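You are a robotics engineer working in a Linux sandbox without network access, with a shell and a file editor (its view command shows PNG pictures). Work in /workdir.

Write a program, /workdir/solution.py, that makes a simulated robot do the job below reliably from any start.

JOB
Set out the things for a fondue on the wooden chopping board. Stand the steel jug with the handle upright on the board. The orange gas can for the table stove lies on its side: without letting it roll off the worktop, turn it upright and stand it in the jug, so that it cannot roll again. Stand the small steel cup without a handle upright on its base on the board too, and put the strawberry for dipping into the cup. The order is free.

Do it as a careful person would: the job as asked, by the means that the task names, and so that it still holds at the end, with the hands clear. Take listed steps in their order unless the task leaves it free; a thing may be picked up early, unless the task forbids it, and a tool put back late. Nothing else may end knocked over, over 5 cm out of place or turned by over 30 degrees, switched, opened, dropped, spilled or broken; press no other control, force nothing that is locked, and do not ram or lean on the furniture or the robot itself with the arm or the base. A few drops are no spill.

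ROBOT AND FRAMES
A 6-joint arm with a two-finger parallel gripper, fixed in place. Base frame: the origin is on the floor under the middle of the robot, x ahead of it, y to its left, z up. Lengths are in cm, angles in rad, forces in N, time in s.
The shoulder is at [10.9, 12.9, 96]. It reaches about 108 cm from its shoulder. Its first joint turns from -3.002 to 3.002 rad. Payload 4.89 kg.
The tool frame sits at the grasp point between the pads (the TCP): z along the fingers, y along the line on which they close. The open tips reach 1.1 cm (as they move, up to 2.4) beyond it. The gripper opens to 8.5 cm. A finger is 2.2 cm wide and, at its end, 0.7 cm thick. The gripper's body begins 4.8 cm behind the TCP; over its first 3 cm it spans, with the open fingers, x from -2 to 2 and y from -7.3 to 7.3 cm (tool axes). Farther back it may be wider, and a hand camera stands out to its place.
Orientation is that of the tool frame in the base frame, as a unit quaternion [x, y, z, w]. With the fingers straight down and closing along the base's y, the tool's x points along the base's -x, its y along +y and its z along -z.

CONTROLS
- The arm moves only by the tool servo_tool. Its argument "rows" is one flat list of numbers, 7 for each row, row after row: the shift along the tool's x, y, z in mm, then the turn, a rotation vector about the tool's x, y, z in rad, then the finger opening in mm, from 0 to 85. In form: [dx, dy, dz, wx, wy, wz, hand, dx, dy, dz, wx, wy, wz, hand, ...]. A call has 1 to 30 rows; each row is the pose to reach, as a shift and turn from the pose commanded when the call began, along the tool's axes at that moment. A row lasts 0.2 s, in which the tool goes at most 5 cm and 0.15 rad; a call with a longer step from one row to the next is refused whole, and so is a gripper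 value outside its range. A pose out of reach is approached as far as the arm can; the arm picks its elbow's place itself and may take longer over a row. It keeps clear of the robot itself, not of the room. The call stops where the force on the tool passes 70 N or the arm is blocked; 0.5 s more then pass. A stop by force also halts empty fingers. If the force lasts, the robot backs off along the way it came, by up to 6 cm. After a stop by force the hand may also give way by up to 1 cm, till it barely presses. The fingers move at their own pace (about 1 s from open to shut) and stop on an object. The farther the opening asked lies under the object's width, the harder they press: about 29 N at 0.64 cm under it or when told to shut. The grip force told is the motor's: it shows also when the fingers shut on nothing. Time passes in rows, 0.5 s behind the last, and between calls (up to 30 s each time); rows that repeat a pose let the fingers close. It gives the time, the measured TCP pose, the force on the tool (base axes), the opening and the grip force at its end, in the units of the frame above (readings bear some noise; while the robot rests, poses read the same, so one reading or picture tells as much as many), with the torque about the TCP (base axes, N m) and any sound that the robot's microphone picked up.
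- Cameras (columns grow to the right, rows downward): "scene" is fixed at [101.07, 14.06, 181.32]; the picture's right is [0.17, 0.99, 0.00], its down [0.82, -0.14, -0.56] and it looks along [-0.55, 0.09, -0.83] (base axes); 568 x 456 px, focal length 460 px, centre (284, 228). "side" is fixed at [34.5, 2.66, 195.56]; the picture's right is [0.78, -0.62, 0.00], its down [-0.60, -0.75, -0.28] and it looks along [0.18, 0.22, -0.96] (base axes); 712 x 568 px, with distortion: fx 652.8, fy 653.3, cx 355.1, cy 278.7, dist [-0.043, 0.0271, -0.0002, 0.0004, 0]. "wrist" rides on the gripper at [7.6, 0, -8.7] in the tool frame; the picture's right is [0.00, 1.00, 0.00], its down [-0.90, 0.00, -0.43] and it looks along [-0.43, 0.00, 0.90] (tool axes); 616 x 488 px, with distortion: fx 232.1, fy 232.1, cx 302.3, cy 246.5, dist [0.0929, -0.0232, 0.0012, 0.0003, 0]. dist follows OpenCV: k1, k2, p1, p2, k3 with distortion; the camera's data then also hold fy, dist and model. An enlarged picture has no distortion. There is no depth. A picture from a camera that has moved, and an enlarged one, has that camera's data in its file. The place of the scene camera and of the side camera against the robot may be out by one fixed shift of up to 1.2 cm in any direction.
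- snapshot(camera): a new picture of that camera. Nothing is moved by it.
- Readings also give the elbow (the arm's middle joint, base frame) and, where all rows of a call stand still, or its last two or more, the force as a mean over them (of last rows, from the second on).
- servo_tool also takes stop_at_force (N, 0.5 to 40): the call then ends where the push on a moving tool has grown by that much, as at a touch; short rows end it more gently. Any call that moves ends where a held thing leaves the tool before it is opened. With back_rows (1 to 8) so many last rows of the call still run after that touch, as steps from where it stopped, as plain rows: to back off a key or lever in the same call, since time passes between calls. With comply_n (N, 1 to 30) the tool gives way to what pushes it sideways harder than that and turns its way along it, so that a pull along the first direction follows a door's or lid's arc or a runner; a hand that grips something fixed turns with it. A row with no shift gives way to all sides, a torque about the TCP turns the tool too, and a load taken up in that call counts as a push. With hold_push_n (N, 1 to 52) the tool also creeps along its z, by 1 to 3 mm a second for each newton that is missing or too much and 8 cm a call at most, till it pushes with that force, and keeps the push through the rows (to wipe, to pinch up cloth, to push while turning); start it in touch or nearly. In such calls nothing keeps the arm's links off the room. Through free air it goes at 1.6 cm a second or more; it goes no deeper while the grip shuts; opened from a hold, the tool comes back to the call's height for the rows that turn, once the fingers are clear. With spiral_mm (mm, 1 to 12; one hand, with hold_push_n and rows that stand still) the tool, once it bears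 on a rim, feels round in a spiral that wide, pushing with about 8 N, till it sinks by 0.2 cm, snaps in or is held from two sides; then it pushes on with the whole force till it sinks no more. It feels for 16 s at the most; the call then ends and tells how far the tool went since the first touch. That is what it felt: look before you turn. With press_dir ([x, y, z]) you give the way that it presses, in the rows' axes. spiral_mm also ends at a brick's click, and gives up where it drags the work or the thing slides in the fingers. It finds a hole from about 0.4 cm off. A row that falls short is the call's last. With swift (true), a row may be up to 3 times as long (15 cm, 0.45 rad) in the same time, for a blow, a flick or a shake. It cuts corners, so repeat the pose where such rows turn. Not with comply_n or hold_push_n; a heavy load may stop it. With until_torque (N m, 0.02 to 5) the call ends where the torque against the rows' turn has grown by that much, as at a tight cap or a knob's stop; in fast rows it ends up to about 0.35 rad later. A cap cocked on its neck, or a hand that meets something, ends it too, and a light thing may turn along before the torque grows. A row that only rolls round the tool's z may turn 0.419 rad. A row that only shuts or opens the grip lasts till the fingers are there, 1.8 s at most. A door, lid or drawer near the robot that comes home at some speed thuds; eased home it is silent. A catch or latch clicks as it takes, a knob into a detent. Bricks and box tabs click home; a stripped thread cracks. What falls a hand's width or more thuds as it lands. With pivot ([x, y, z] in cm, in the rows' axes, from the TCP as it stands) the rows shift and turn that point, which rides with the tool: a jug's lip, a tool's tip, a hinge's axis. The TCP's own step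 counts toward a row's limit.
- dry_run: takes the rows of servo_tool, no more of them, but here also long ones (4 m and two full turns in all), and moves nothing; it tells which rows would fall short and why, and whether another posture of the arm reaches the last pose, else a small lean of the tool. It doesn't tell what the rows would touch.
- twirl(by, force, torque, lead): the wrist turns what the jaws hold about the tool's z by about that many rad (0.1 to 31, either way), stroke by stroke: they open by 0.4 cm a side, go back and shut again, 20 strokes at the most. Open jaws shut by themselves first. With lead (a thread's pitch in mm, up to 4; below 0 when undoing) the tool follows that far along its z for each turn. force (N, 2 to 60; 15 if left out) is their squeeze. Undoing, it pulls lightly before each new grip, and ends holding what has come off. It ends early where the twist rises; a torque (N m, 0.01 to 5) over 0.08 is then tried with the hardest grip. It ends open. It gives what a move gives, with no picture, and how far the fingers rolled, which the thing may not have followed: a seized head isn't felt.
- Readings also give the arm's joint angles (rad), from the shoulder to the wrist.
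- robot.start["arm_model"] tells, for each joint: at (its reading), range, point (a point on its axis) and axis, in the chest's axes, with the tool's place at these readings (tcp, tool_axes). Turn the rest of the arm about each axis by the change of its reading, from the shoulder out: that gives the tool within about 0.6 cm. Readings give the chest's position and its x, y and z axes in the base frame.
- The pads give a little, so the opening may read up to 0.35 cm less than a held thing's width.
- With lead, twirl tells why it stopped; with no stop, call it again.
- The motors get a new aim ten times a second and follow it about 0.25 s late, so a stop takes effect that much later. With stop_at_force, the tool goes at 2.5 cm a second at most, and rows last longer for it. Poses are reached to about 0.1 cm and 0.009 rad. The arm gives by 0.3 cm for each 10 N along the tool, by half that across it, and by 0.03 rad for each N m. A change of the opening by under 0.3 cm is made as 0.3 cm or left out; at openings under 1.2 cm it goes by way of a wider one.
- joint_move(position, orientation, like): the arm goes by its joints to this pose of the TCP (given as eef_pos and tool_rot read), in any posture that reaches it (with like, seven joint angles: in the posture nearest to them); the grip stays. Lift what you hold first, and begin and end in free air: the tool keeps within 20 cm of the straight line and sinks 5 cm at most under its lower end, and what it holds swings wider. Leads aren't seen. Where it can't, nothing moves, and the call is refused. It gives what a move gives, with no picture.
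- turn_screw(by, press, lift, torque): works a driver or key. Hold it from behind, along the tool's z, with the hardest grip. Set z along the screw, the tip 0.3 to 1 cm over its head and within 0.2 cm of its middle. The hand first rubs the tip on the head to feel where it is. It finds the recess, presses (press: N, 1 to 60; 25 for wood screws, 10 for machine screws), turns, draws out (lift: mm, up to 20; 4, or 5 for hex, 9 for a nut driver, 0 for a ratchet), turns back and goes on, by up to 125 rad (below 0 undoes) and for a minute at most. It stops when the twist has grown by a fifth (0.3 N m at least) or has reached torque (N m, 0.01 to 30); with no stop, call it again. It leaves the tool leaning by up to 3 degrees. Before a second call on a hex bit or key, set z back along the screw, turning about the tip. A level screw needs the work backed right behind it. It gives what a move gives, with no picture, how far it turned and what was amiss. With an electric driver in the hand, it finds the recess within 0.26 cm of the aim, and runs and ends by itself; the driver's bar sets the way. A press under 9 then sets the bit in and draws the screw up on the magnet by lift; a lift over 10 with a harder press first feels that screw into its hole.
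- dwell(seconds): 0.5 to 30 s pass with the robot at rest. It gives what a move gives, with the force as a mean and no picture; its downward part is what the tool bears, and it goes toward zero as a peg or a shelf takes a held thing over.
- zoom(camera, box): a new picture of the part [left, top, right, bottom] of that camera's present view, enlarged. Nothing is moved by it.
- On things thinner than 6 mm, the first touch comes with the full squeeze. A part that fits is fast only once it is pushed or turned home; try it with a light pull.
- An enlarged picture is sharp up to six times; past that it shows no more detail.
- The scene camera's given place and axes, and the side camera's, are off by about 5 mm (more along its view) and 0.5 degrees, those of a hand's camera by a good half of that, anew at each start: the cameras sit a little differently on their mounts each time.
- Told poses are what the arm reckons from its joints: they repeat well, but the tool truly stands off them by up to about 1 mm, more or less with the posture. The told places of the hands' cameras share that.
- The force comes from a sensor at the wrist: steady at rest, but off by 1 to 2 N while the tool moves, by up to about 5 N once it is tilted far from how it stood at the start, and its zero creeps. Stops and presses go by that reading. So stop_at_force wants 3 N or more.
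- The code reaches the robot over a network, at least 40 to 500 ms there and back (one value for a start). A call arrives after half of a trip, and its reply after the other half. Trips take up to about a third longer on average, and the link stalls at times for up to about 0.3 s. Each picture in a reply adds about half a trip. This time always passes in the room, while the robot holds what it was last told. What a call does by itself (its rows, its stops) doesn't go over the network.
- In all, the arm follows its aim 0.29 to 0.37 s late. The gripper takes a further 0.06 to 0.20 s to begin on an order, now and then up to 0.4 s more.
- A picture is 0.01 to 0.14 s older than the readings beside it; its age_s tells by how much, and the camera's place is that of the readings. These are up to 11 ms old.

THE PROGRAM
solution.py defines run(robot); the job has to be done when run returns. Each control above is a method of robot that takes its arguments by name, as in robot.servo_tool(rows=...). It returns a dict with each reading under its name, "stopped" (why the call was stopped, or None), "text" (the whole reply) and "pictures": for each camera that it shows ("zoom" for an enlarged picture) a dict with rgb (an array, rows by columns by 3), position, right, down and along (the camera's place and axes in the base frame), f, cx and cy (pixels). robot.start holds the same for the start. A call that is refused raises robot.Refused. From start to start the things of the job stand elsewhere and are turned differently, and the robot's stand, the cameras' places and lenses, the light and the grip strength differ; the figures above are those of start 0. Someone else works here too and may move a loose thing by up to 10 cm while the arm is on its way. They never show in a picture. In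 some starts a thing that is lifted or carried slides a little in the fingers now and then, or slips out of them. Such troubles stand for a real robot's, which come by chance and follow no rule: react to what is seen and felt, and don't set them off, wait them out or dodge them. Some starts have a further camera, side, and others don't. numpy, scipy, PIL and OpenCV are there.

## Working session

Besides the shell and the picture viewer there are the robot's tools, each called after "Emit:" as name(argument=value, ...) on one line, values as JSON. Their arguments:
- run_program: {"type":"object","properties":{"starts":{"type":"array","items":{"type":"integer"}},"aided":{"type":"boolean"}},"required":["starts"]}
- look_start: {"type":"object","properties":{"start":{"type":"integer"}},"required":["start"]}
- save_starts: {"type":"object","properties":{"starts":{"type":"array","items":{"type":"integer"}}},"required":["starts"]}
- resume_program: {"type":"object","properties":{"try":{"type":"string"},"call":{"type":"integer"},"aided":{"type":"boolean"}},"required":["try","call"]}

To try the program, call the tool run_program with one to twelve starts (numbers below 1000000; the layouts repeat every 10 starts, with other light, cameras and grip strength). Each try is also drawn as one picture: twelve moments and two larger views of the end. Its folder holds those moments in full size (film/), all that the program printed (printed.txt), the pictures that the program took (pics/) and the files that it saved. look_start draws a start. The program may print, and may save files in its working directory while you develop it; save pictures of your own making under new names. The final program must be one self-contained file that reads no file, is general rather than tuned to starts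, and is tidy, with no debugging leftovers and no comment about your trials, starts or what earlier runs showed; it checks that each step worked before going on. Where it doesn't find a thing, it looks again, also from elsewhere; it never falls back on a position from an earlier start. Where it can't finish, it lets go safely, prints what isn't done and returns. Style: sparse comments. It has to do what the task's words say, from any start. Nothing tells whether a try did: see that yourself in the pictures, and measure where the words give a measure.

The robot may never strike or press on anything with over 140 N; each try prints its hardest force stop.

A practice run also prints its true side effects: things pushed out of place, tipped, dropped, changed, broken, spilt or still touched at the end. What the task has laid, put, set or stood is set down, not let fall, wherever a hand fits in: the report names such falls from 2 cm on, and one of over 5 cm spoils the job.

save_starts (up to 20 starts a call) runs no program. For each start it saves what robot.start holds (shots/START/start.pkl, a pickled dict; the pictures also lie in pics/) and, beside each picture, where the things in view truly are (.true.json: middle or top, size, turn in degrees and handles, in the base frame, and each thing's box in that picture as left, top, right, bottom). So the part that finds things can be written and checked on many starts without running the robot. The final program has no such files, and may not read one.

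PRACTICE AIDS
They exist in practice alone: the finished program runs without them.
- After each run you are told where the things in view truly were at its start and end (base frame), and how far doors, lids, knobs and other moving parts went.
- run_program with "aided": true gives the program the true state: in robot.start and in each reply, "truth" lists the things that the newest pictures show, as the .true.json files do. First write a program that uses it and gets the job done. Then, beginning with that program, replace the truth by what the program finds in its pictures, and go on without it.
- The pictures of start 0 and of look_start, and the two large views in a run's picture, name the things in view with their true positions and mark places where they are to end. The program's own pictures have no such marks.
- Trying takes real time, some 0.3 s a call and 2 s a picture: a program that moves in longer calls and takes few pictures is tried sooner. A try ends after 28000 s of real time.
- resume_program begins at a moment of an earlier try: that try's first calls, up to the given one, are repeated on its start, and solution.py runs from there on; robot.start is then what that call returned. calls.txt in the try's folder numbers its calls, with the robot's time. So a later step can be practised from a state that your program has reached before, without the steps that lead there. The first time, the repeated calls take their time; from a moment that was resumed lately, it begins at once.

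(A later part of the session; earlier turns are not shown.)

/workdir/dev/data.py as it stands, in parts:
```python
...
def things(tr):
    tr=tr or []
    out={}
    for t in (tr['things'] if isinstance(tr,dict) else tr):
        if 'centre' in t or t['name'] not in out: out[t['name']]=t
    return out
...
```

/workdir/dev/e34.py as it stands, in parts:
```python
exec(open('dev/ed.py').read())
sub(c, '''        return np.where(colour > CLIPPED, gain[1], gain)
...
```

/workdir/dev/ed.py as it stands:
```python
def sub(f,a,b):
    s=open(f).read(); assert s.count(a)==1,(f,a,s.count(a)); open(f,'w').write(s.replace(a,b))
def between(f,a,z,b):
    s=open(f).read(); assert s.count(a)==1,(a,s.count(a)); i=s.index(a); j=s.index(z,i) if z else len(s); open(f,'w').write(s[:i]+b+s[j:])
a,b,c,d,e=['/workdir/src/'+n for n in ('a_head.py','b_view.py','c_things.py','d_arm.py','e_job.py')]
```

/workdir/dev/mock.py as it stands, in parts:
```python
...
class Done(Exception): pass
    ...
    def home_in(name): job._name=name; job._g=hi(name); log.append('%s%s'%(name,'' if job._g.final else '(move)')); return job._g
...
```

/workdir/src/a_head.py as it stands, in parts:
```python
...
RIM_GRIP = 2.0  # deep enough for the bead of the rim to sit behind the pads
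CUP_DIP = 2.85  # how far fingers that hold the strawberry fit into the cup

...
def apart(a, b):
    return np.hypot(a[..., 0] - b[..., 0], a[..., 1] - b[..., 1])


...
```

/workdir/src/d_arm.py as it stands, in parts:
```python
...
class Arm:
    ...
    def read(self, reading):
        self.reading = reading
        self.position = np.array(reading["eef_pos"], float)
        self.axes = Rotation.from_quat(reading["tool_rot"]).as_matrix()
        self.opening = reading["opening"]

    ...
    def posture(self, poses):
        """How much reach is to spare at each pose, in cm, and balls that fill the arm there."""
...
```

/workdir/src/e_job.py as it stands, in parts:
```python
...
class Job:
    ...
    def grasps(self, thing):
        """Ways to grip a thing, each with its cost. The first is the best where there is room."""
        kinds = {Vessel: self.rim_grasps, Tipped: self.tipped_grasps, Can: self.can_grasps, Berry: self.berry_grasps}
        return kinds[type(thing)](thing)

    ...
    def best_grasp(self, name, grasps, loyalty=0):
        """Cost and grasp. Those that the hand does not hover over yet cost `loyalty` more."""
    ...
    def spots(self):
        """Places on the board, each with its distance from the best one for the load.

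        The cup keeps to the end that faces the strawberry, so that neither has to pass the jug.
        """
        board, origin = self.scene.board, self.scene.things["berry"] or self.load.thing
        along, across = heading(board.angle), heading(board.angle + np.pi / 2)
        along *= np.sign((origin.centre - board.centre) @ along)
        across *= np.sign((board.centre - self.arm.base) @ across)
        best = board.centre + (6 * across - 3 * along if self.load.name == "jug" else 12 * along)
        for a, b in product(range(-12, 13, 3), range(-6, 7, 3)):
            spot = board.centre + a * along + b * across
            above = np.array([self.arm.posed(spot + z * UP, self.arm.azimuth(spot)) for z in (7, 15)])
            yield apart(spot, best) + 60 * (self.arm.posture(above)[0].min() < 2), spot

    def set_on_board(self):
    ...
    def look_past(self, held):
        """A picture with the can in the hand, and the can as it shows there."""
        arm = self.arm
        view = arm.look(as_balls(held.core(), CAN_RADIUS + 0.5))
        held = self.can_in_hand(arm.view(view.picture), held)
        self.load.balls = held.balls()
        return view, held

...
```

Emit:
run_program(starts=[62,70,71,72,73,74,75,76,77,78,79], aided=false)

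```text
start 62: the program ran to its end; ended at 197 s after 121 calls; force stops 0; side effects: none; picture: runs/030_start62/film.png
truly, at the start (base frame, cm): steel jug middle [58.6, 46.9, 96.5], turned 80.0 degrees; chopping board top [28.2, 38.4, 92.9], turned -50.0 degrees; butane cartridge middle [49.5, 65.0, 93.7], turned 45.0 degrees; jug top [58.2, 44.9, 90.9], turned 80.0 degrees; steel cup middle [73.7, 16.3, 94.4], turned 73.0 degrees; strawberry middle [55.1, 25.1, 91.5], turned -73.0 degrees; chopping board middle [28.2, 38.4, 91.7], turned -50.0 degrees
truly, at the end (base frame, cm): steel jug middle [30.7, 45.6, 99.0], turned 107.0 degrees; chopping board top [28.2, 38.4, 92.9], turned -50.0 degrees; butane cartridge middle [31.5, 43.9, 102.6], turned -141.0 degrees; jug top [31.3, 43.7, 93.4], turned 107.0 degrees; steel cup middle [35.6, 29.3, 96.9], turned 83.0 degrees; strawberry middle [35.2, 29.2, 94.4], turned -59.0 degrees; chopping board middle [28.2, 38.4, 91.7], turned -50.0 degrees
truly, parts that move: top island spatula drawer slides from 0 (shut) to 610 (open) mm: 0 at the start, 0 to 0 on the way, 0 at the end

start 70: the program ran to its end; ended at 215 s after 114 calls; force stops 0; side effects: none; picture: runs/030_start70/film.png
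truly, at the start (base frame, cm): steel jug middle [71.0, 30.1, 96.5], turned 45.0 degrees; chopping board top [37.0, 32.8, 92.9], turned -37.0 degrees; butane cartridge middle [48.9, 54.9, 93.7], turned 45.0 degrees; jug top [69.6, 28.6, 90.9], turned 45.0 degrees; steel cup middle [76.4, 8.5, 94.4], turned 56.0 degrees; strawberry middle [65.9, 3.6, 91.5], turned -56.0 degrees
truly, at the end (base frame, cm): steel jug middle [37.4, 40.4, 99.0], turned 134.0 degrees; chopping board top [37.0, 32.8, 92.9], turned -37.0 degrees; butane cartridge middle [38.8, 39.1, 102.6], turned 106.0 degrees; jug top [38.8, 38.9, 93.4], turned 134.0 degrees; steel cup middle [46.5, 25.6, 96.9], turned 56.0 degrees; strawberry middle [46.8, 25.7, 94.4], turned -56.0 degrees; chopping board middle [37.0, 32.8, 91.7], turned -37.0 degrees; sesame oil bottle middle [65.3, 49.8, 102.0], turned -106.0 degrees; soy sauce bottle middle [75.9, 47.7, 100.5], turned -100.0 degrees

start 71: the program ran to its end; ended at 247 s after 124 calls; force stops 0; side effects: none; picture: runs/030_start71/film.png
truly, at the start (base frame, cm): steel jug middle [83.1, 21.6, 96.5], turned 45.0 degrees; chopping board top [39.7, 31.2, 92.9], turned -38.0 degrees; butane cartridge middle [61.0, 46.5, 93.7], turned 45.0 degrees; jug top [81.7, 20.2, 90.9], turned 45.0 degrees; steel cup middle [67.2, 10.4, 94.4], turned 33.0 degrees; strawberry middle [83.8, 2.6, 91.5], turned -90.0 degrees; chopping board middle [39.7, 31.2, 91.7], turned -38.0 degrees
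truly, at the end (base frame, cm): steel jug middle [42.4, 37.6, 99.0], turned -12.0 degrees; chopping board top [39.7, 31.2, 92.9], turned -38.0 degrees; butane cartridge middle [40.3, 38.0, 102.6], turned 105.0 degrees; jug top [40.4, 38.0, 93.4], turned -12.0 degrees; steel cup middle [48.9, 23.8, 96.9], turned 37.0 degrees; strawberry middle [49.0, 23.6, 94.4], turned -88.0 degrees; chopping board middle [39.7, 31.2, 91.7], turned -38.0 degrees; sesame oil bottle middle [77.4, 41.4, 102.0], turned -106.0 degrees

start 72: the program ran to its end; ended at 247 s after 135 calls; force stops 0; side effects: none; picture: runs/030_start72/film.png
truly, at the start (base frame, cm): steel jug middle [58.6, 46.9, 96.5], turned 80.0 degrees; chopping board top [28.2, 38.4, 92.9], turned -50.0 degrees; butane cartridge middle [49.5, 65.0, 93.7], turned 45.0 degrees; jug top [58.3, 44.8, 90.9], turned 80.0 degrees; steel cup middle [73.7, 16.3, 94.4], turned 73.0 degrees; strawberry middle [55.1, 25.1, 91.5], turned -73.0 degrees; chopping board middle [28.2, 38.4, 91.7], turned -50.0 degrees
truly, at the end (base frame, cm): steel jug middle [30.8, 45.9, 99.0], turned 108.0 degrees; chopping board top [28.2, 38.4, 92.9], turned -50.0 degrees; butane cartridge middle [31.4, 44.0, 102.6], turned 180.0 degrees; jug top [31.5, 43.9, 93.4], turned 108.0 degrees; steel cup middle [36.0, 29.2, 96.9], turned 74.0 degrees; strawberry middle [36.1, 29.0, 94.4], turned -57.0 degrees; chopping board middle [28.2, 38.4, 91.7], turned -50.0 degrees; sesame oil bottle middle [66.0, 59.9, 102.0], turned -106.0 degrees

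start 73: the program ran to its end; ended at 251 s after 119 calls; force stops 0; side effects: none; picture: runs/030_start73/film.png
truly, at the start (base frame, cm): steel jug middle [73.8, 30.3, 96.5], turned -144.0 degrees; chopping board top [31.1, 35.9, 92.9], turned -43.0 degrees; butane cartridge middle [51.3, 46.1, 93.7], turned 45.0 degrees; jug top [75.5, 31.6, 90.9], turned -144.0 degrees; steel cup middle [83.3, 20.3, 94.4], turned 148.0 degrees; strawberry middle [57.7, 5.8, 91.5], turned 125.0 degrees; chopping board middle [31.1, 35.9, 91.7], turned -43.0 degrees; sesame oil bottle middle [71.5, 54.4, 102.0], turned -106.0 degrees
truly, at the end (base frame, cm): steel jug middle [32.1, 41.7, 99.0], turned -146.0 degrees; chopping board top [31.1, 35.9, 92.9], turned -43.0 degrees; butane cartridge middle [33.9, 42.8, 102.6], turned 156.0 degrees; jug top [33.9, 42.8, 93.4], turned -146.0 degrees; steel cup middle [40.0, 27.9, 96.9], turned 147.0 degrees; strawberry middle [40.1, 28.1, 94.4], turned 128.0 degrees; chopping board middle [31.1, 35.9, 91.7], turned -43.0 degrees
truly, parts that move: top island spatula drawer slides from 0 (shut) to 610 (open) mm: 0 at the start, 0 to 0 on the way, 0 at the end

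start 74: the program ran to its end; ended at 267 s after 142 calls; force stops 0; side effects: none; picture: runs/030_start74/film.png
truly, at the start (base frame, cm): steel jug middle [71.6, 21.6, 96.5], turned 141.0 degrees; chopping board top [33.0, 36.4, 92.9], turned -33.0 degrees; butane cartridge middle [52.9, 54.6, 93.7], turned 45.0 degrees; steel cup middle [66.4, 8.6, 94.4], turned 126.0 degrees; strawberry middle [50.1, -2.8, 91.5], turned -125.0 degrees
truly, at the end (base frame, cm): steel jug middle [32.8, 44.1, 99.0], turned 140.0 degrees; chopping board top [33.0, 36.4, 92.9], turned -33.0 degrees; butane cartridge middle [34.3, 42.9, 102.6], turned -158.0 degrees; jug top [34.4, 42.7, 93.4], turned 140.0 degrees; steel cup middle [43.2, 30.0, 96.9], turned 127.0 degrees; strawberry middle [43.3, 29.8, 94.4], turned -105.0 degrees; chopping board middle [33.0, 36.4, 91.7], turned -33.0 degrees; sesame oil bottle middle [69.3, 49.5, 102.0], turned -106.0 degrees
Setback: the can is not in the fingers.

start 75: the program ran to its end; ended at 227 s after 121 calls; force stops 0; side effects: none; picture: runs/030_start75/film.png
truly, at the start (base frame, cm): steel jug middle [71.7, 30.7, 96.5], turned 45.0 degrees; chopping board top [32.4, 37.3, 92.9], turned 130.0 degrees; butane cartridge middle [49.5, 55.5, 93.7], turned 45.0 degrees; jug top [70.2, 29.2, 90.9], turned 45.0 degrees; steel cup middle [71.8, -0.8, 94.4], turned -58.0 degrees; strawberry middle [60.8, -2.9, 91.5], turned -92.0 degrees; chopping board middle [32.4, 37.3, 91.7], turned 130.0 degrees
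truly, at the end (base frame, cm): steel jug middle [36.5, 43.2, 99.0], turned -15.0 degrees; chopping board top [32.4, 37.3, 92.9], turned 130.0 degrees; butane cartridge middle [34.5, 43.6, 102.6], turned 105.0 degrees; jug top [34.5, 43.7, 93.4], turned -15.0 degrees; steel cup middle [40.1, 28.1, 96.9], turned -29.0 degrees; strawberry middle [40.3, 27.9, 94.4], turned -94.0 degrees; chopping board middle [32.4, 37.3, 91.7], turned 130.0 degrees; sesame oil bottle middle [66.0, 50.4, 102.0], turned -106.0 degrees

start 76: the program ran to its end; ended at 237 s after 133 calls; force stops 0; side effects: none; picture: runs/030_start76/film.png
truly, at the start (base frame, cm): steel jug middle [89.5, 29.4, 96.5], turned 45.0 degrees; chopping board top [44.9, 37.1, 92.9], turned -18.0 degrees; butane cartridge middle [67.4, 54.3, 93.7], turned 45.0 degrees; jug top [88.0, 27.9, 90.9], turned 45.0 degrees; steel cup middle [88.7, 8.3, 94.4], turned 59.0 degrees; strawberry middle [67.7, 7.1, 91.5], turned -89.0 degrees; chopping board middle [44.9, 37.1, 91.7], turned -18.0 degrees
truly, at the end (base frame, cm): steel jug middle [45.2, 45.6, 99.0], turned 79.0 degrees; chopping board top [44.9, 37.1, 92.9], turned -18.0 degrees; butane cartridge middle [44.8, 43.7, 102.6], turned 135.0 degrees; jug top [44.8, 43.5, 93.4], turned 79.0 degrees; steel cup middle [56.3, 33.3, 96.9], turned 55.0 degrees; strawberry middle [56.5, 33.3, 94.4], turned -73.0 degrees; chopping board middle [44.9, 37.1, 91.7], turned -18.0 degrees; sesame oil bottle middle [83.8, 49.1, 102.0], turned -106.0 degrees

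start 77: the program ran to its end; ended at 189 s after 107 calls; force stops 0; side effects: none; picture: runs/030_start77/film.png
truly, at the start (base frame, cm): steel jug middle [83.4, 10.7, 96.5], turned -144.0 degrees; chopping board top [40.9, 36.5, 92.9], turned 136.0 degrees; butane cartridge middle [50.1, 56.1, 93.7], turned 45.0 degrees; jug top [85.1, 12.0, 90.9], turned -144.0 degrees; steel cup middle [67.0, 11.6, 94.4], turned -37.0 degrees; strawberry middle [50.7, 9.6, 91.5], turned 131.0 degrees; chopping board middle [40.9, 36.5, 91.7], turned 136.0 degrees
truly, at the end (base frame, cm): steel jug middle [41.2, 42.3, 99.0], turned -145.0 degrees; chopping board top [40.9, 36.5, 92.9], turned 136.0 degrees; butane cartridge middle [42.9, 43.5, 102.6], turned 102.0 degrees; jug top [42.9, 43.5, 93.4], turned -145.0 degrees; steel cup middle [49.4, 28.1, 96.9], turned -38.0 degrees; strawberry middle [49.2, 27.9, 94.4], turned 128.0 degrees; chopping board middle [40.9, 36.5, 91.7], turned 136.0 degrees; sesame oil bottle middle [66.5, 51.0, 102.0], turned -106.0 degrees; soy sauce bottle middle [77.1, 48.9, 100.5], turned -100.0 degrees
truly, parts that move: top island spatula drawer slides from 0 (shut) to 610 (open) mm: 0 at the start, 0 to 0 on the way, 0 at the end

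start 78: the program ran to its end; ended at 253 s after 148 calls; force stops 0; side effects: none; picture: runs/030_start78/film.png
truly, at the start (base frame, cm): steel jug middle [63.8, 29.8, 96.5], turned 45.0 degrees; chopping board top [30.4, 33.1, 92.9], turned -36.0 degrees; butane cartridge middle [41.6, 54.7, 93.7], turned 45.0 degrees; jug top [62.3, 28.4, 90.9], turned 45.0 degrees; steel cup middle [67.2, 13.6, 94.4], turned -10.0 degrees; strawberry middle [53.1, -5.4, 91.5], turned 46.0 degrees; chopping board middle [30.4, 33.1, 91.7], turned -36.0 degrees; sesame oil bottle middle [58.1, 49.6, 102.0], turned -106.0 degrees
truly, at the end (base frame, cm): steel jug middle [32.9, 39.6, 99.0], turned -14.0 degrees; chopping board top [30.4, 33.1, 92.9], turned -36.0 degrees; butane cartridge middle [30.8, 40.3, 102.6], turned 31.0 degrees; jug top [30.9, 40.1, 93.4], turned -14.0 degrees; steel cup middle [40.1, 26.1, 96.9], turned -9.0 degrees; strawberry middle [40.4, 26.1, 94.4], turned 67.0 degrees; chopping board middle [30.4, 33.1, 91.7], turned -36.0 degrees; sesame oil bottle middle [58.1, 49.6, 102.0], turned -106.0 degrees; soy sauce bottle middle [68.7, 47.4, 100.5], turned -100.0 degrees
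truly, parts that move: top island spatula drawer slides from 0 (shut) to 610 (open) mm: 0 at the start, 0 to 0 on the way, 0 at the end
Setback: the berry is not in the fingers.

start 79: the program ran to its end; ended at 226 s after 127 calls; force stops 0; side effects: none; picture: runs/030_start79/film.png
truly, at the start (base frame, cm): steel jug middle [88.5, 16.0, 96.5], turned -26.0 degrees; chopping board top [40.8, 34.7, 92.9], turned -22.0 degrees; butane cartridge middle [61.5, 60.5, 93.7], turned 45.0 degrees; jug top [86.7, 16.9, 90.9], turned -26.0 degrees; steel cup middle [67.7, 4.9, 94.4], turned -47.0 degrees; strawberry middle [78.9, -7.2, 91.5], turned -70.0 degrees
truly, at the end (base frame, cm): steel jug middle [41.6, 41.0, 99.0], turned -24.0 degrees; chopping board top [40.8, 34.7, 92.9], turned -22.0 degrees; butane cartridge middle [39.6, 42.2, 102.6], turned 159.0 degrees; jug top [39.7, 41.8, 93.4], turned -24.0 degrees; steel cup middle [51.8, 30.3, 96.9], turned -51.0 degrees; strawberry middle [52.1, 30.4, 94.4], turned -69.0 degrees; chopping board middle [40.8, 34.7, 91.7], turned -22.0 degrees; sesame oil bottle middle [78.0, 55.4, 102.0], turned -106.0 degrees
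truly, parts that move: top island spatula drawer slides from 0 (shut) to 610 (open) mm: 0 at the start, 0 to 0 on the way, 0 at the end
```

View /workdir/runs/030_start74/film.png

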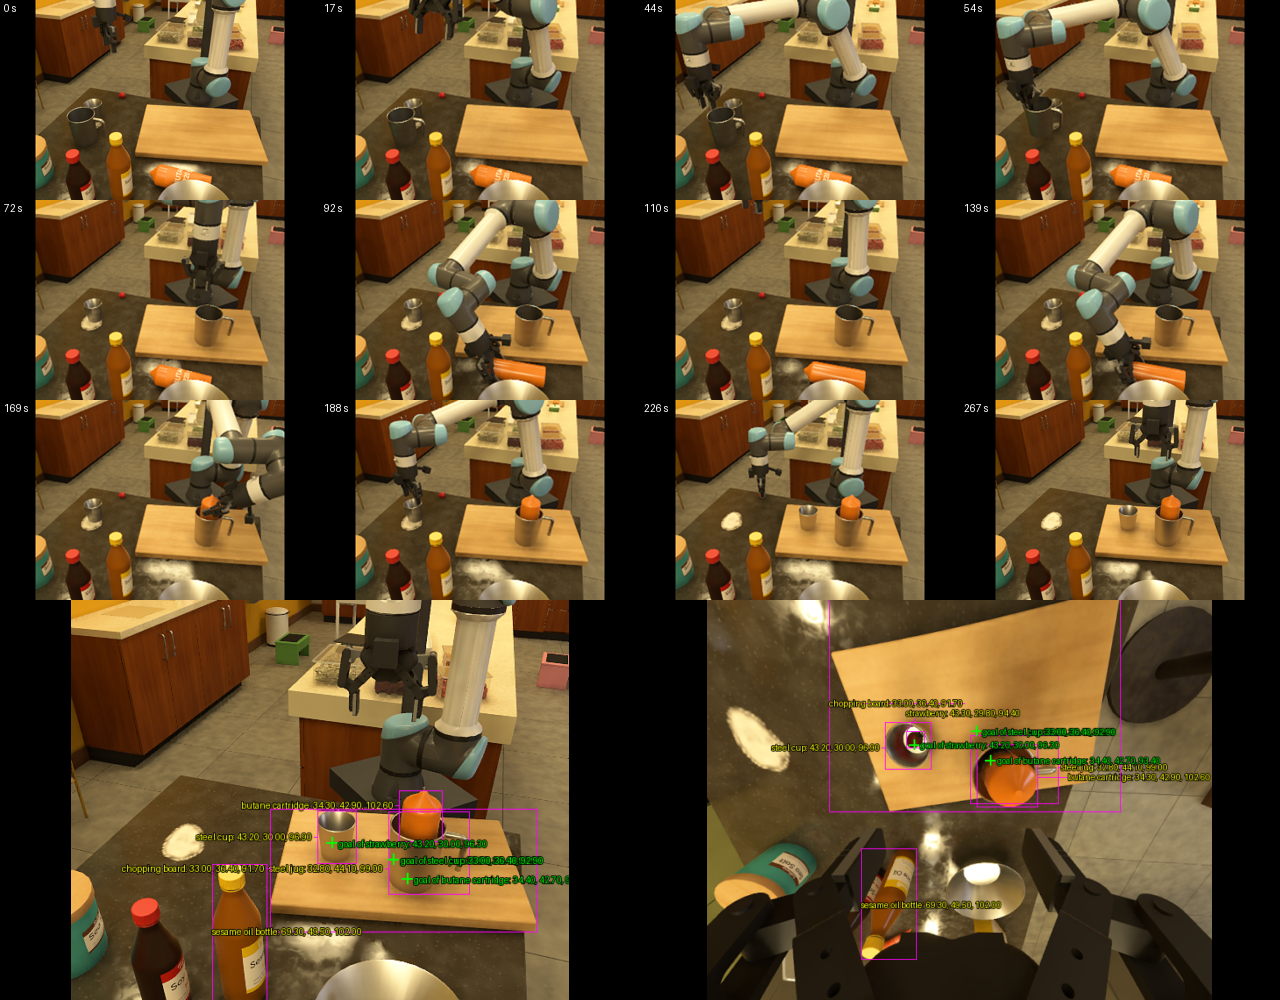

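View /workdir/runs/030_start78/film.png

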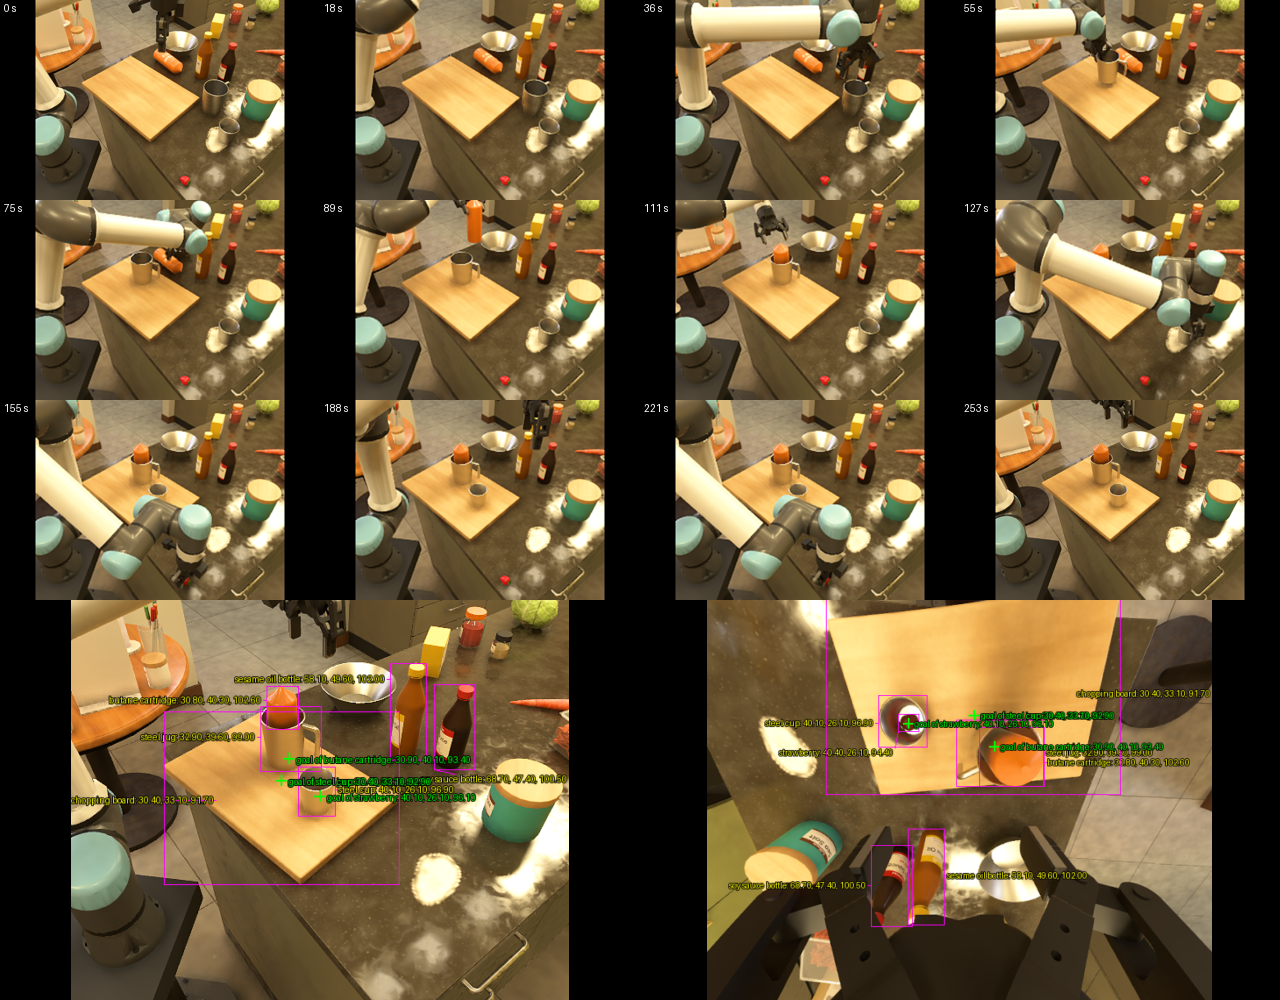

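```bash
cd /workdir && cp solution.py good_030.py && cp -r src src_bak_030 && cat dev/mock.py
```

```text
exec(open('dev/t1.py').read())
import pickle,copy,collections,traceback
S=pickle.load(open('dev/scenes.pkl','rb'))
class Done(Exception): pass
def transform(t,f,R):
    if isinstance(t,Can): return Can(f(t.base),R@t.axis)
    if isinstance(t,Berry): return Berry(f(t.centre),bearing(R@heading(t.angle)))
    if isinstance(t,Vessel): return t.moved(f(t.foot),bearing(R@heading(0.)))
    ax=R@t.axis
    if ax[2]>0.9: return Vessel(t.shape,f(t.base),None if t.roll is None else np.roll(np.eye(120)[0],round(bearing(R@t.strut[1])/TAU*120)))
    return Tipped(t.shape,f(t.centre),ax,t.roll)
def episode(lay,seed,pslip=0.3,pmove=0.3,verbose=False):
    rng=np.random.default_rng(seed); d=S[lay]; log=[]
    world=Scene(Board(*d['board'])); world.clutter=d['clutter']
    world.things=dict(jug=Vessel(JUG,*d['jug']),can=Can(*d['can']),cup=Vessel(CUP,d['cup']),berry=Berry(*d['berry']))
    st=dict(held=None,calls=0,slips=0)
    def free(t):
        b=t.balls()+[0,0,0.45,0]; b=b[b[:,2]>0]
        ins=world.board.inset(t.centre)
        if ins>0 and ins<3: return False
        return world.gaps(b)>-0.05 and t.centre[0]>d['board'][0][0]-15
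    def scatter(name,t,near,sig,tip):
        world.things[name]=None
        for _ in range(200):
            c=near+rng.normal(0,[sig,sig,0]); lv=world.level(c); a=rng.random()*TAU
            if name=='can':
                a=a if tip else bearing(t.axis)+rng.normal(0,0.08); n=Can(at_height(c,lv+3.2)-9.25*heading(a),heading(a))
            elif name=='berry': n=Berry(at_height(c,lv+1.4),a)
            elif tip: n=Tipped(t.shape,at_height(c,lv+t.shape.girth),sloping(a,t.shape.taper+0.01),None if name=='cup' else rng.choice([-0.52,np.pi+0.52]))
            else: n=Vessel(t.shape,at_height(c,lv),None if name=='cup' else np.roll(np.eye(120)[0],rng.integers(120)))
            if free(n): world.things[name]=n; return
            sig*=1.02
        world.things[name]=t
    for n in world.things:
        if rng.random()<pmove: scatter(n,world.things[n],world.things[n].centre,4,False)
    class R:
        start=d['start']; Refused=ZeroDivisionError
    job=Job(R); arm=job.arm
    def servo(poses,**o):
        st['calls']+=1
        for p in poses:
            if arm.posture(p[None])[0][0]<-1.5: log.append('out of reach %s'%p.round(1)); return None
            old=arm.position,arm.axes
            arm.position,arm.axes=p[:3].copy(),tool_axes(p[3],p[4])
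            if st['held']:
                t=carried(); lv=world.level(t.centre); b=t.balls()
                if o and (b[:,2]-b[:,3]).min()<lv+(0.35 if st['held'][0]=='can' and t.standing else -0.05): return 'force'
                if not o and st['slip'] and rng.random()<0.04:
                    name=st['held'][0]; st['held']=None; st['slips']+=1
                    scatter(name,t,t.centre,4,name=='jug' or (name=='cup' and rng.random()<0.5) or (name=='can' and t.axis[2]>0.3)); log.append('slip %s -> %s'%(name,world.things[name].centre.round(0))); return 'held thing'
        arm.opening=arm.grip
    def carried():
        name,t,p,A=st['held']; Rm=arm.axes@A.T
        return transform(t,lambda x: arm.position+Rm@(x-p),Rm)
    def set_grip(o,rows=2):
        st['calls']+=1
        if st['held'] and o>arm.grip+0.1: world.things[st['held'][0]]=carried(); st['held']=None
        arm.grip=arm.opening=o
        if o==0: arm.opening=arm.grip=6.4 if job._name=='can' else 7.0 if job._g.opening>8 else 0.6
    arm.servo,arm.set_grip=servo,set_grip
    arm.look=lambda held=None: type('V',(),dict(eye=arm.position+10*UP))
    def find(name,views,centre,half):
        t=copy.copy(world.things[name])
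        if t is None or (half<20 and apart(t.centre,centre)>half): return None
        n=rng.normal(0,[0.04,0.04,0]); return transform(t,lambda x:x+n,np.eye(3))
    def set_up():
        job.scene=Scene(world.board); job.scene.find=find; job.scene.find_clutter=lambda *a:None; job.scene.clutter=world.clutter
        job.survey(); job.calibrated=True
    job.set_up=set_up; job.note=lambda name,t,v: job.scene.things.__setitem__(name,t)
    job.holds=lambda: st['held'] is not None
    hi=job.home_in
    def home_in(name): job._name=name; job._g=hi(name); log.append('%s%s'%(name,'' if job._g.final else '(move)')); return job._g
    job.home_in=home_in
    sh=job.shove
    def shove(name,g):
        sh(name,g); t=world.things[name]; world.things[name]=t.moved(t.foot+g.push-0.9*unit(g.push),0); log.append('shove %s %s@'%(name,g.push.round(1)))
    job.shove=shove
    tk=job.take
    def take(name,g):
        st['held']=(name,world.things[name],arm.position.copy(),arm.axes.copy()); world.things[name]=None; st['slip']=rng.random()<pslip and st['slips']<3; tk(name,g)
    job.take=take
    job.gauge_berry=lambda: (-1.4,1.4)
    def pinch(w): arm.grip=arm.opening=2.8
    job.pinch=pinch
    def look_past(held): job.load.balls=held.balls(); return arm.look(),held
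    job.look_past=look_past
    import builtins; pr=builtins.print
    def catch(m):
        tb=[f.name for f in traceback.extract_tb(sys.exc_info()[2]) if f.name not in('carry_out','<lambda>','cheapest','route','check_hold')]
        if 'not in the fingers' not in m: log.append(m[9:-1]+'@'+'/'.join(tb))
    globals()['print']=catch
    try: job.carry_out()
    except Setback as e: log.append('STOP %s'%e)
    finally: del globals()['print']
    job.scene.things=world.things
    return not job.left_to_do(),st['calls'],log,job
if __name__=='__main__':
    from multiprocessing import Pool
    n0,n1,ps=int(sys.argv[1]),int(sys.argv[2]),float(sys.argv[3])
    def one(k):
        t=time.time(); ok,calls,log,_=episode(k%10,k,ps); return k,ok,calls,log,time.time()-t
    good=0
    for k,ok,calls,log,t in Pool(2).imap(one,range(n0,n1)):
        good+=ok
        if not ok or any('@' in l or 'reach' in l for l in log):
            c=collections.Counter(log); print(k,ok,calls,'%.0fs'%t,'; '.join(l+('' if n==1 else ' x%d'%n) for l,n in c.items()),flush=True)
    print('ok',good,'of',n1-n0)
```

```bash
cd /workdir && for f in runs/01[2-9]_start*/log.txt runs/02[0-7]_start*/log.txt; do grep -v "fit " $f | awk -v f=$(echo $f | cut -d/ -f2) '/^> sight/{n=$3} /^> home_in/{ctx="to_"$3} /^> set_on_board/{ctx="set"} /^> seek_jug/{ctx="seekjug"} /^> put_into_cup/{ctx="intocup"} /^> review/{ctx="review"} /^< sight \([0-9]/{v=$3; gsub(/[(,]/,"",v); if(v+0>2.5) printf "%s %s %s %.1f\n", f,n,ctx,v}'; done | awk '{k=$2" "$3; c[k]++; s[k]=s[k]" "$4} END{for(k in c)print k,c[k],s[k]}'; ls runs/01[2-9]_start*/log.txt runs/02[0-7]_start*/log.txt | wc -l; grep -c "> travel" runs/025_start4*/log.txt; for f in runs/01[2-9]_start*/log.txt runs/02[0-7]_start*/log.txt; do grep -v "fit " $f | awk '/^> seek_jug/{n=0}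 /^> can_in_hand/{n++} /^< seek_jug/{if(n>1)print FILENAME, n}'; done | wc -l
```

```text
jug to_jug 6  7.6 5.4 9.9 5.1 6.1 5.4
cup intocup 1  8.1
jug set 1  3.0
cup to_cup 7  8.5 8.3 8.2 8.3 4.2 6.6 9.6
can to_can 47  2.6 2.6 2.6 2.6 2.6 2.6 2.6 2.6 2.6 2.6 2.6 2.6 2.6 2.6 2.6 2.6 2.6 2.6 2.7 2.6 2.6 2.6 2.6 2.6 2.6 2.6 2.7 2.7 2.7 2.7 2.7 2.7 2.7 2.7 2.7 2.7 2.5 2.5 6.1 2.7 2.7 2.7 2.6 3.6 7.9 12.9 12.8
63
runs/025_start42/log.txt:24
runs/025_start43/log.txt:24
runs/025_start44/log.txt:25
runs/025_start45/log.txt:25
runs/025_start46/log.txt:26
runs/025_start47/log.txt:24
runs/025_start48/log.txt:25
runs/025_start49/log.txt:33
2
```

```bash
cd /workdir && cat > dev/e35.py <<'EOF'
exec(open('dev/ed.py').read())
sub(a, '''CUP_DIP = 2.85''', '''BERRY_ROOM = 13.0  # how far a vessel has to stand from the strawberry to leave the hand room
CUP_DIP = 2.85''')
sub(e, '''            yield apart(spot, best) + 60 * (self.arm.posture(above)[0].min() < 2), spot
''', '''            crowding = max(BERRY_ROOM - apart(spot, origin.centre), 0)
            yield apart(spot, best) + 5 * crowding + 60 * (self.arm.posture(above)[0].min() < 2), spot
''')
sub(e, '''        arm = self.arm
        grasp = self.home_in("berry")
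''', '''        arm, berry, cup = self.arm, self.scene.things["berry"], self.scene.things["cup"]
        if apart(berry.centre, cup.foot) < BERRY_ROOM and self.best_grasp("berry", self.grasps(berry))[1] is None:
            return self.redo.add("cup")
        grasp = self.home_in("berry")
''')
EOF
python3 dev/e35.py; export OMP_NUM_THREADS=1 OPENBLAS_NUM_THREADS=1; time python3 dev/mock.py 0 1 0.4; time python3 dev/mock.py 100 300 0.4 | cut -c1-330
```

```text
ok 1 of 1
Still running in the background as job /tmp/bash_jobs.1000/5ff3393be1d7 (pid 10283).
real	0m11.831s
user	0m9.536s
sys	0m0.247s
```

```bash
cd /workdir; cat /tmp/bash_jobs.1000/5ff3393be1d7/stdout | tail -30; ls /tmp/bash_jobs.1000/5ff3393be1d7; diff -r src src_bak_030
```

```text
ok 1 of 1
pid
stderr
stdout
waiter
diff -r src/a_head.py src_bak_030/a_head.py
53d52
< BERRY_ROOM = 13.0  # how far a vessel has to stand from the strawberry to leave the hand room
diff -r src/e_job.py src_bak_030/e_job.py
378,379c378
<             crowding = max(BERRY_ROOM - apart(spot, origin.centre), 0)
<             yield apart(spot, best) + 5 * crowding + 60 * (self.arm.posture(above)[0].min() < 2), spot
---
>             yield apart(spot, best) + 60 * (self.arm.posture(above)[0].min() < 2), spot
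658,660c657
<         arm, berry, cup = self.arm, self.scene.things["berry"], self.scene.things["cup"]
<         if apart(berry.centre, cup.foot) < BERRY_ROOM and self.best_grasp("berry", self.grasps(berry))[1] is None:
<             return self.redo.add("cup")
---
>         arm = self.arm
```

```bash
cd /workdir; for i in $(seq 1 55); do if [ -f /tmp/bash_jobs.1000/5ff3393be1d7/rc ]; then break; fi; sleep 10; done; cat /tmp/bash_jobs.1000/5ff3393be1d7/stdout | tail -30; tail /tmp/bash_jobs.1000/5ff3393be1d7/stderr
```

```text
ok 1 of 1
100 False 163 8s jug; slip jug -> [70. 38. 95.]; no room to grasp the jug@place_vessel/home_in/home_in x7; cup x2; slip cup -> [75. 11. 94.]; berry x2; slip berry -> [51. 32. 95.]; berry(move)
114 True 85 16s jug; shove can [ 2.7 -2.8  0. ]@; can x2; slip can -> [52. 37. 96.]; cup; berry
115 True 97 7s jug x2; slip jug -> [70. 36. 95.]; shove jug [-3.7 -1.1 -0. ]@; jug(move); cup; berry; can
147 False 225 33s jug; can; slip can -> [44. 60. 94.]; can(move) x7; no clear way for the hand@place_can/take/take x7; cup; berry x2; slip berry -> [55.  7. 92.]
158 True 141 28s jug; can x3; slip can -> [44. 51. 94.]; can(move) x3; slip can -> [59. 36. 94.]; cup; berry; slip can -> [20. 39. 96.]; shove can [ 0.5 -6.4 -0. ]@
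195 False 136 11s jug; slip jug -> [65. 36. 95.]; no room to grasp the jug@place_vessel/home_in/home_in x7; cup; berry x2; slip berry -> [62. -4. 92.]
199 False 119 7s jug; slip jug -> [80. 24. 95.]; no room to grasp the jug@place_vessel/home_in/home_in x7; cup; berry
205 True 99 17s jug; shove can [ 2.5 -3.   0. ]@; can; cup x2; slip cup -> [67.  2. 94.]; berry x2; slip berry -> [52. 19. 92.]
246 False 136 5s jug; slip jug -> [81. 27. 95.]; no room to grasp the jug@place_vessel/home_in/home_in x7; cup x2; slip cup -> [74. 15. 94.]; berry
255 False 237 15s jug; can x8; slip can -> [49. 31. 96.]; slip can -> [45. 40. 96.]; cup; slip cup -> [37. 32. 96.]; no room to grasp the cup@place_vessel/home_in/home_in x7; no clear way for the hand@place_can/take/take x6
ok 194 of 200

real	0m11.831s
user	0m9.536s
sys	0m0.247s

real	12m40.691s
user	22m43.931s
sys	0m0.446s
```

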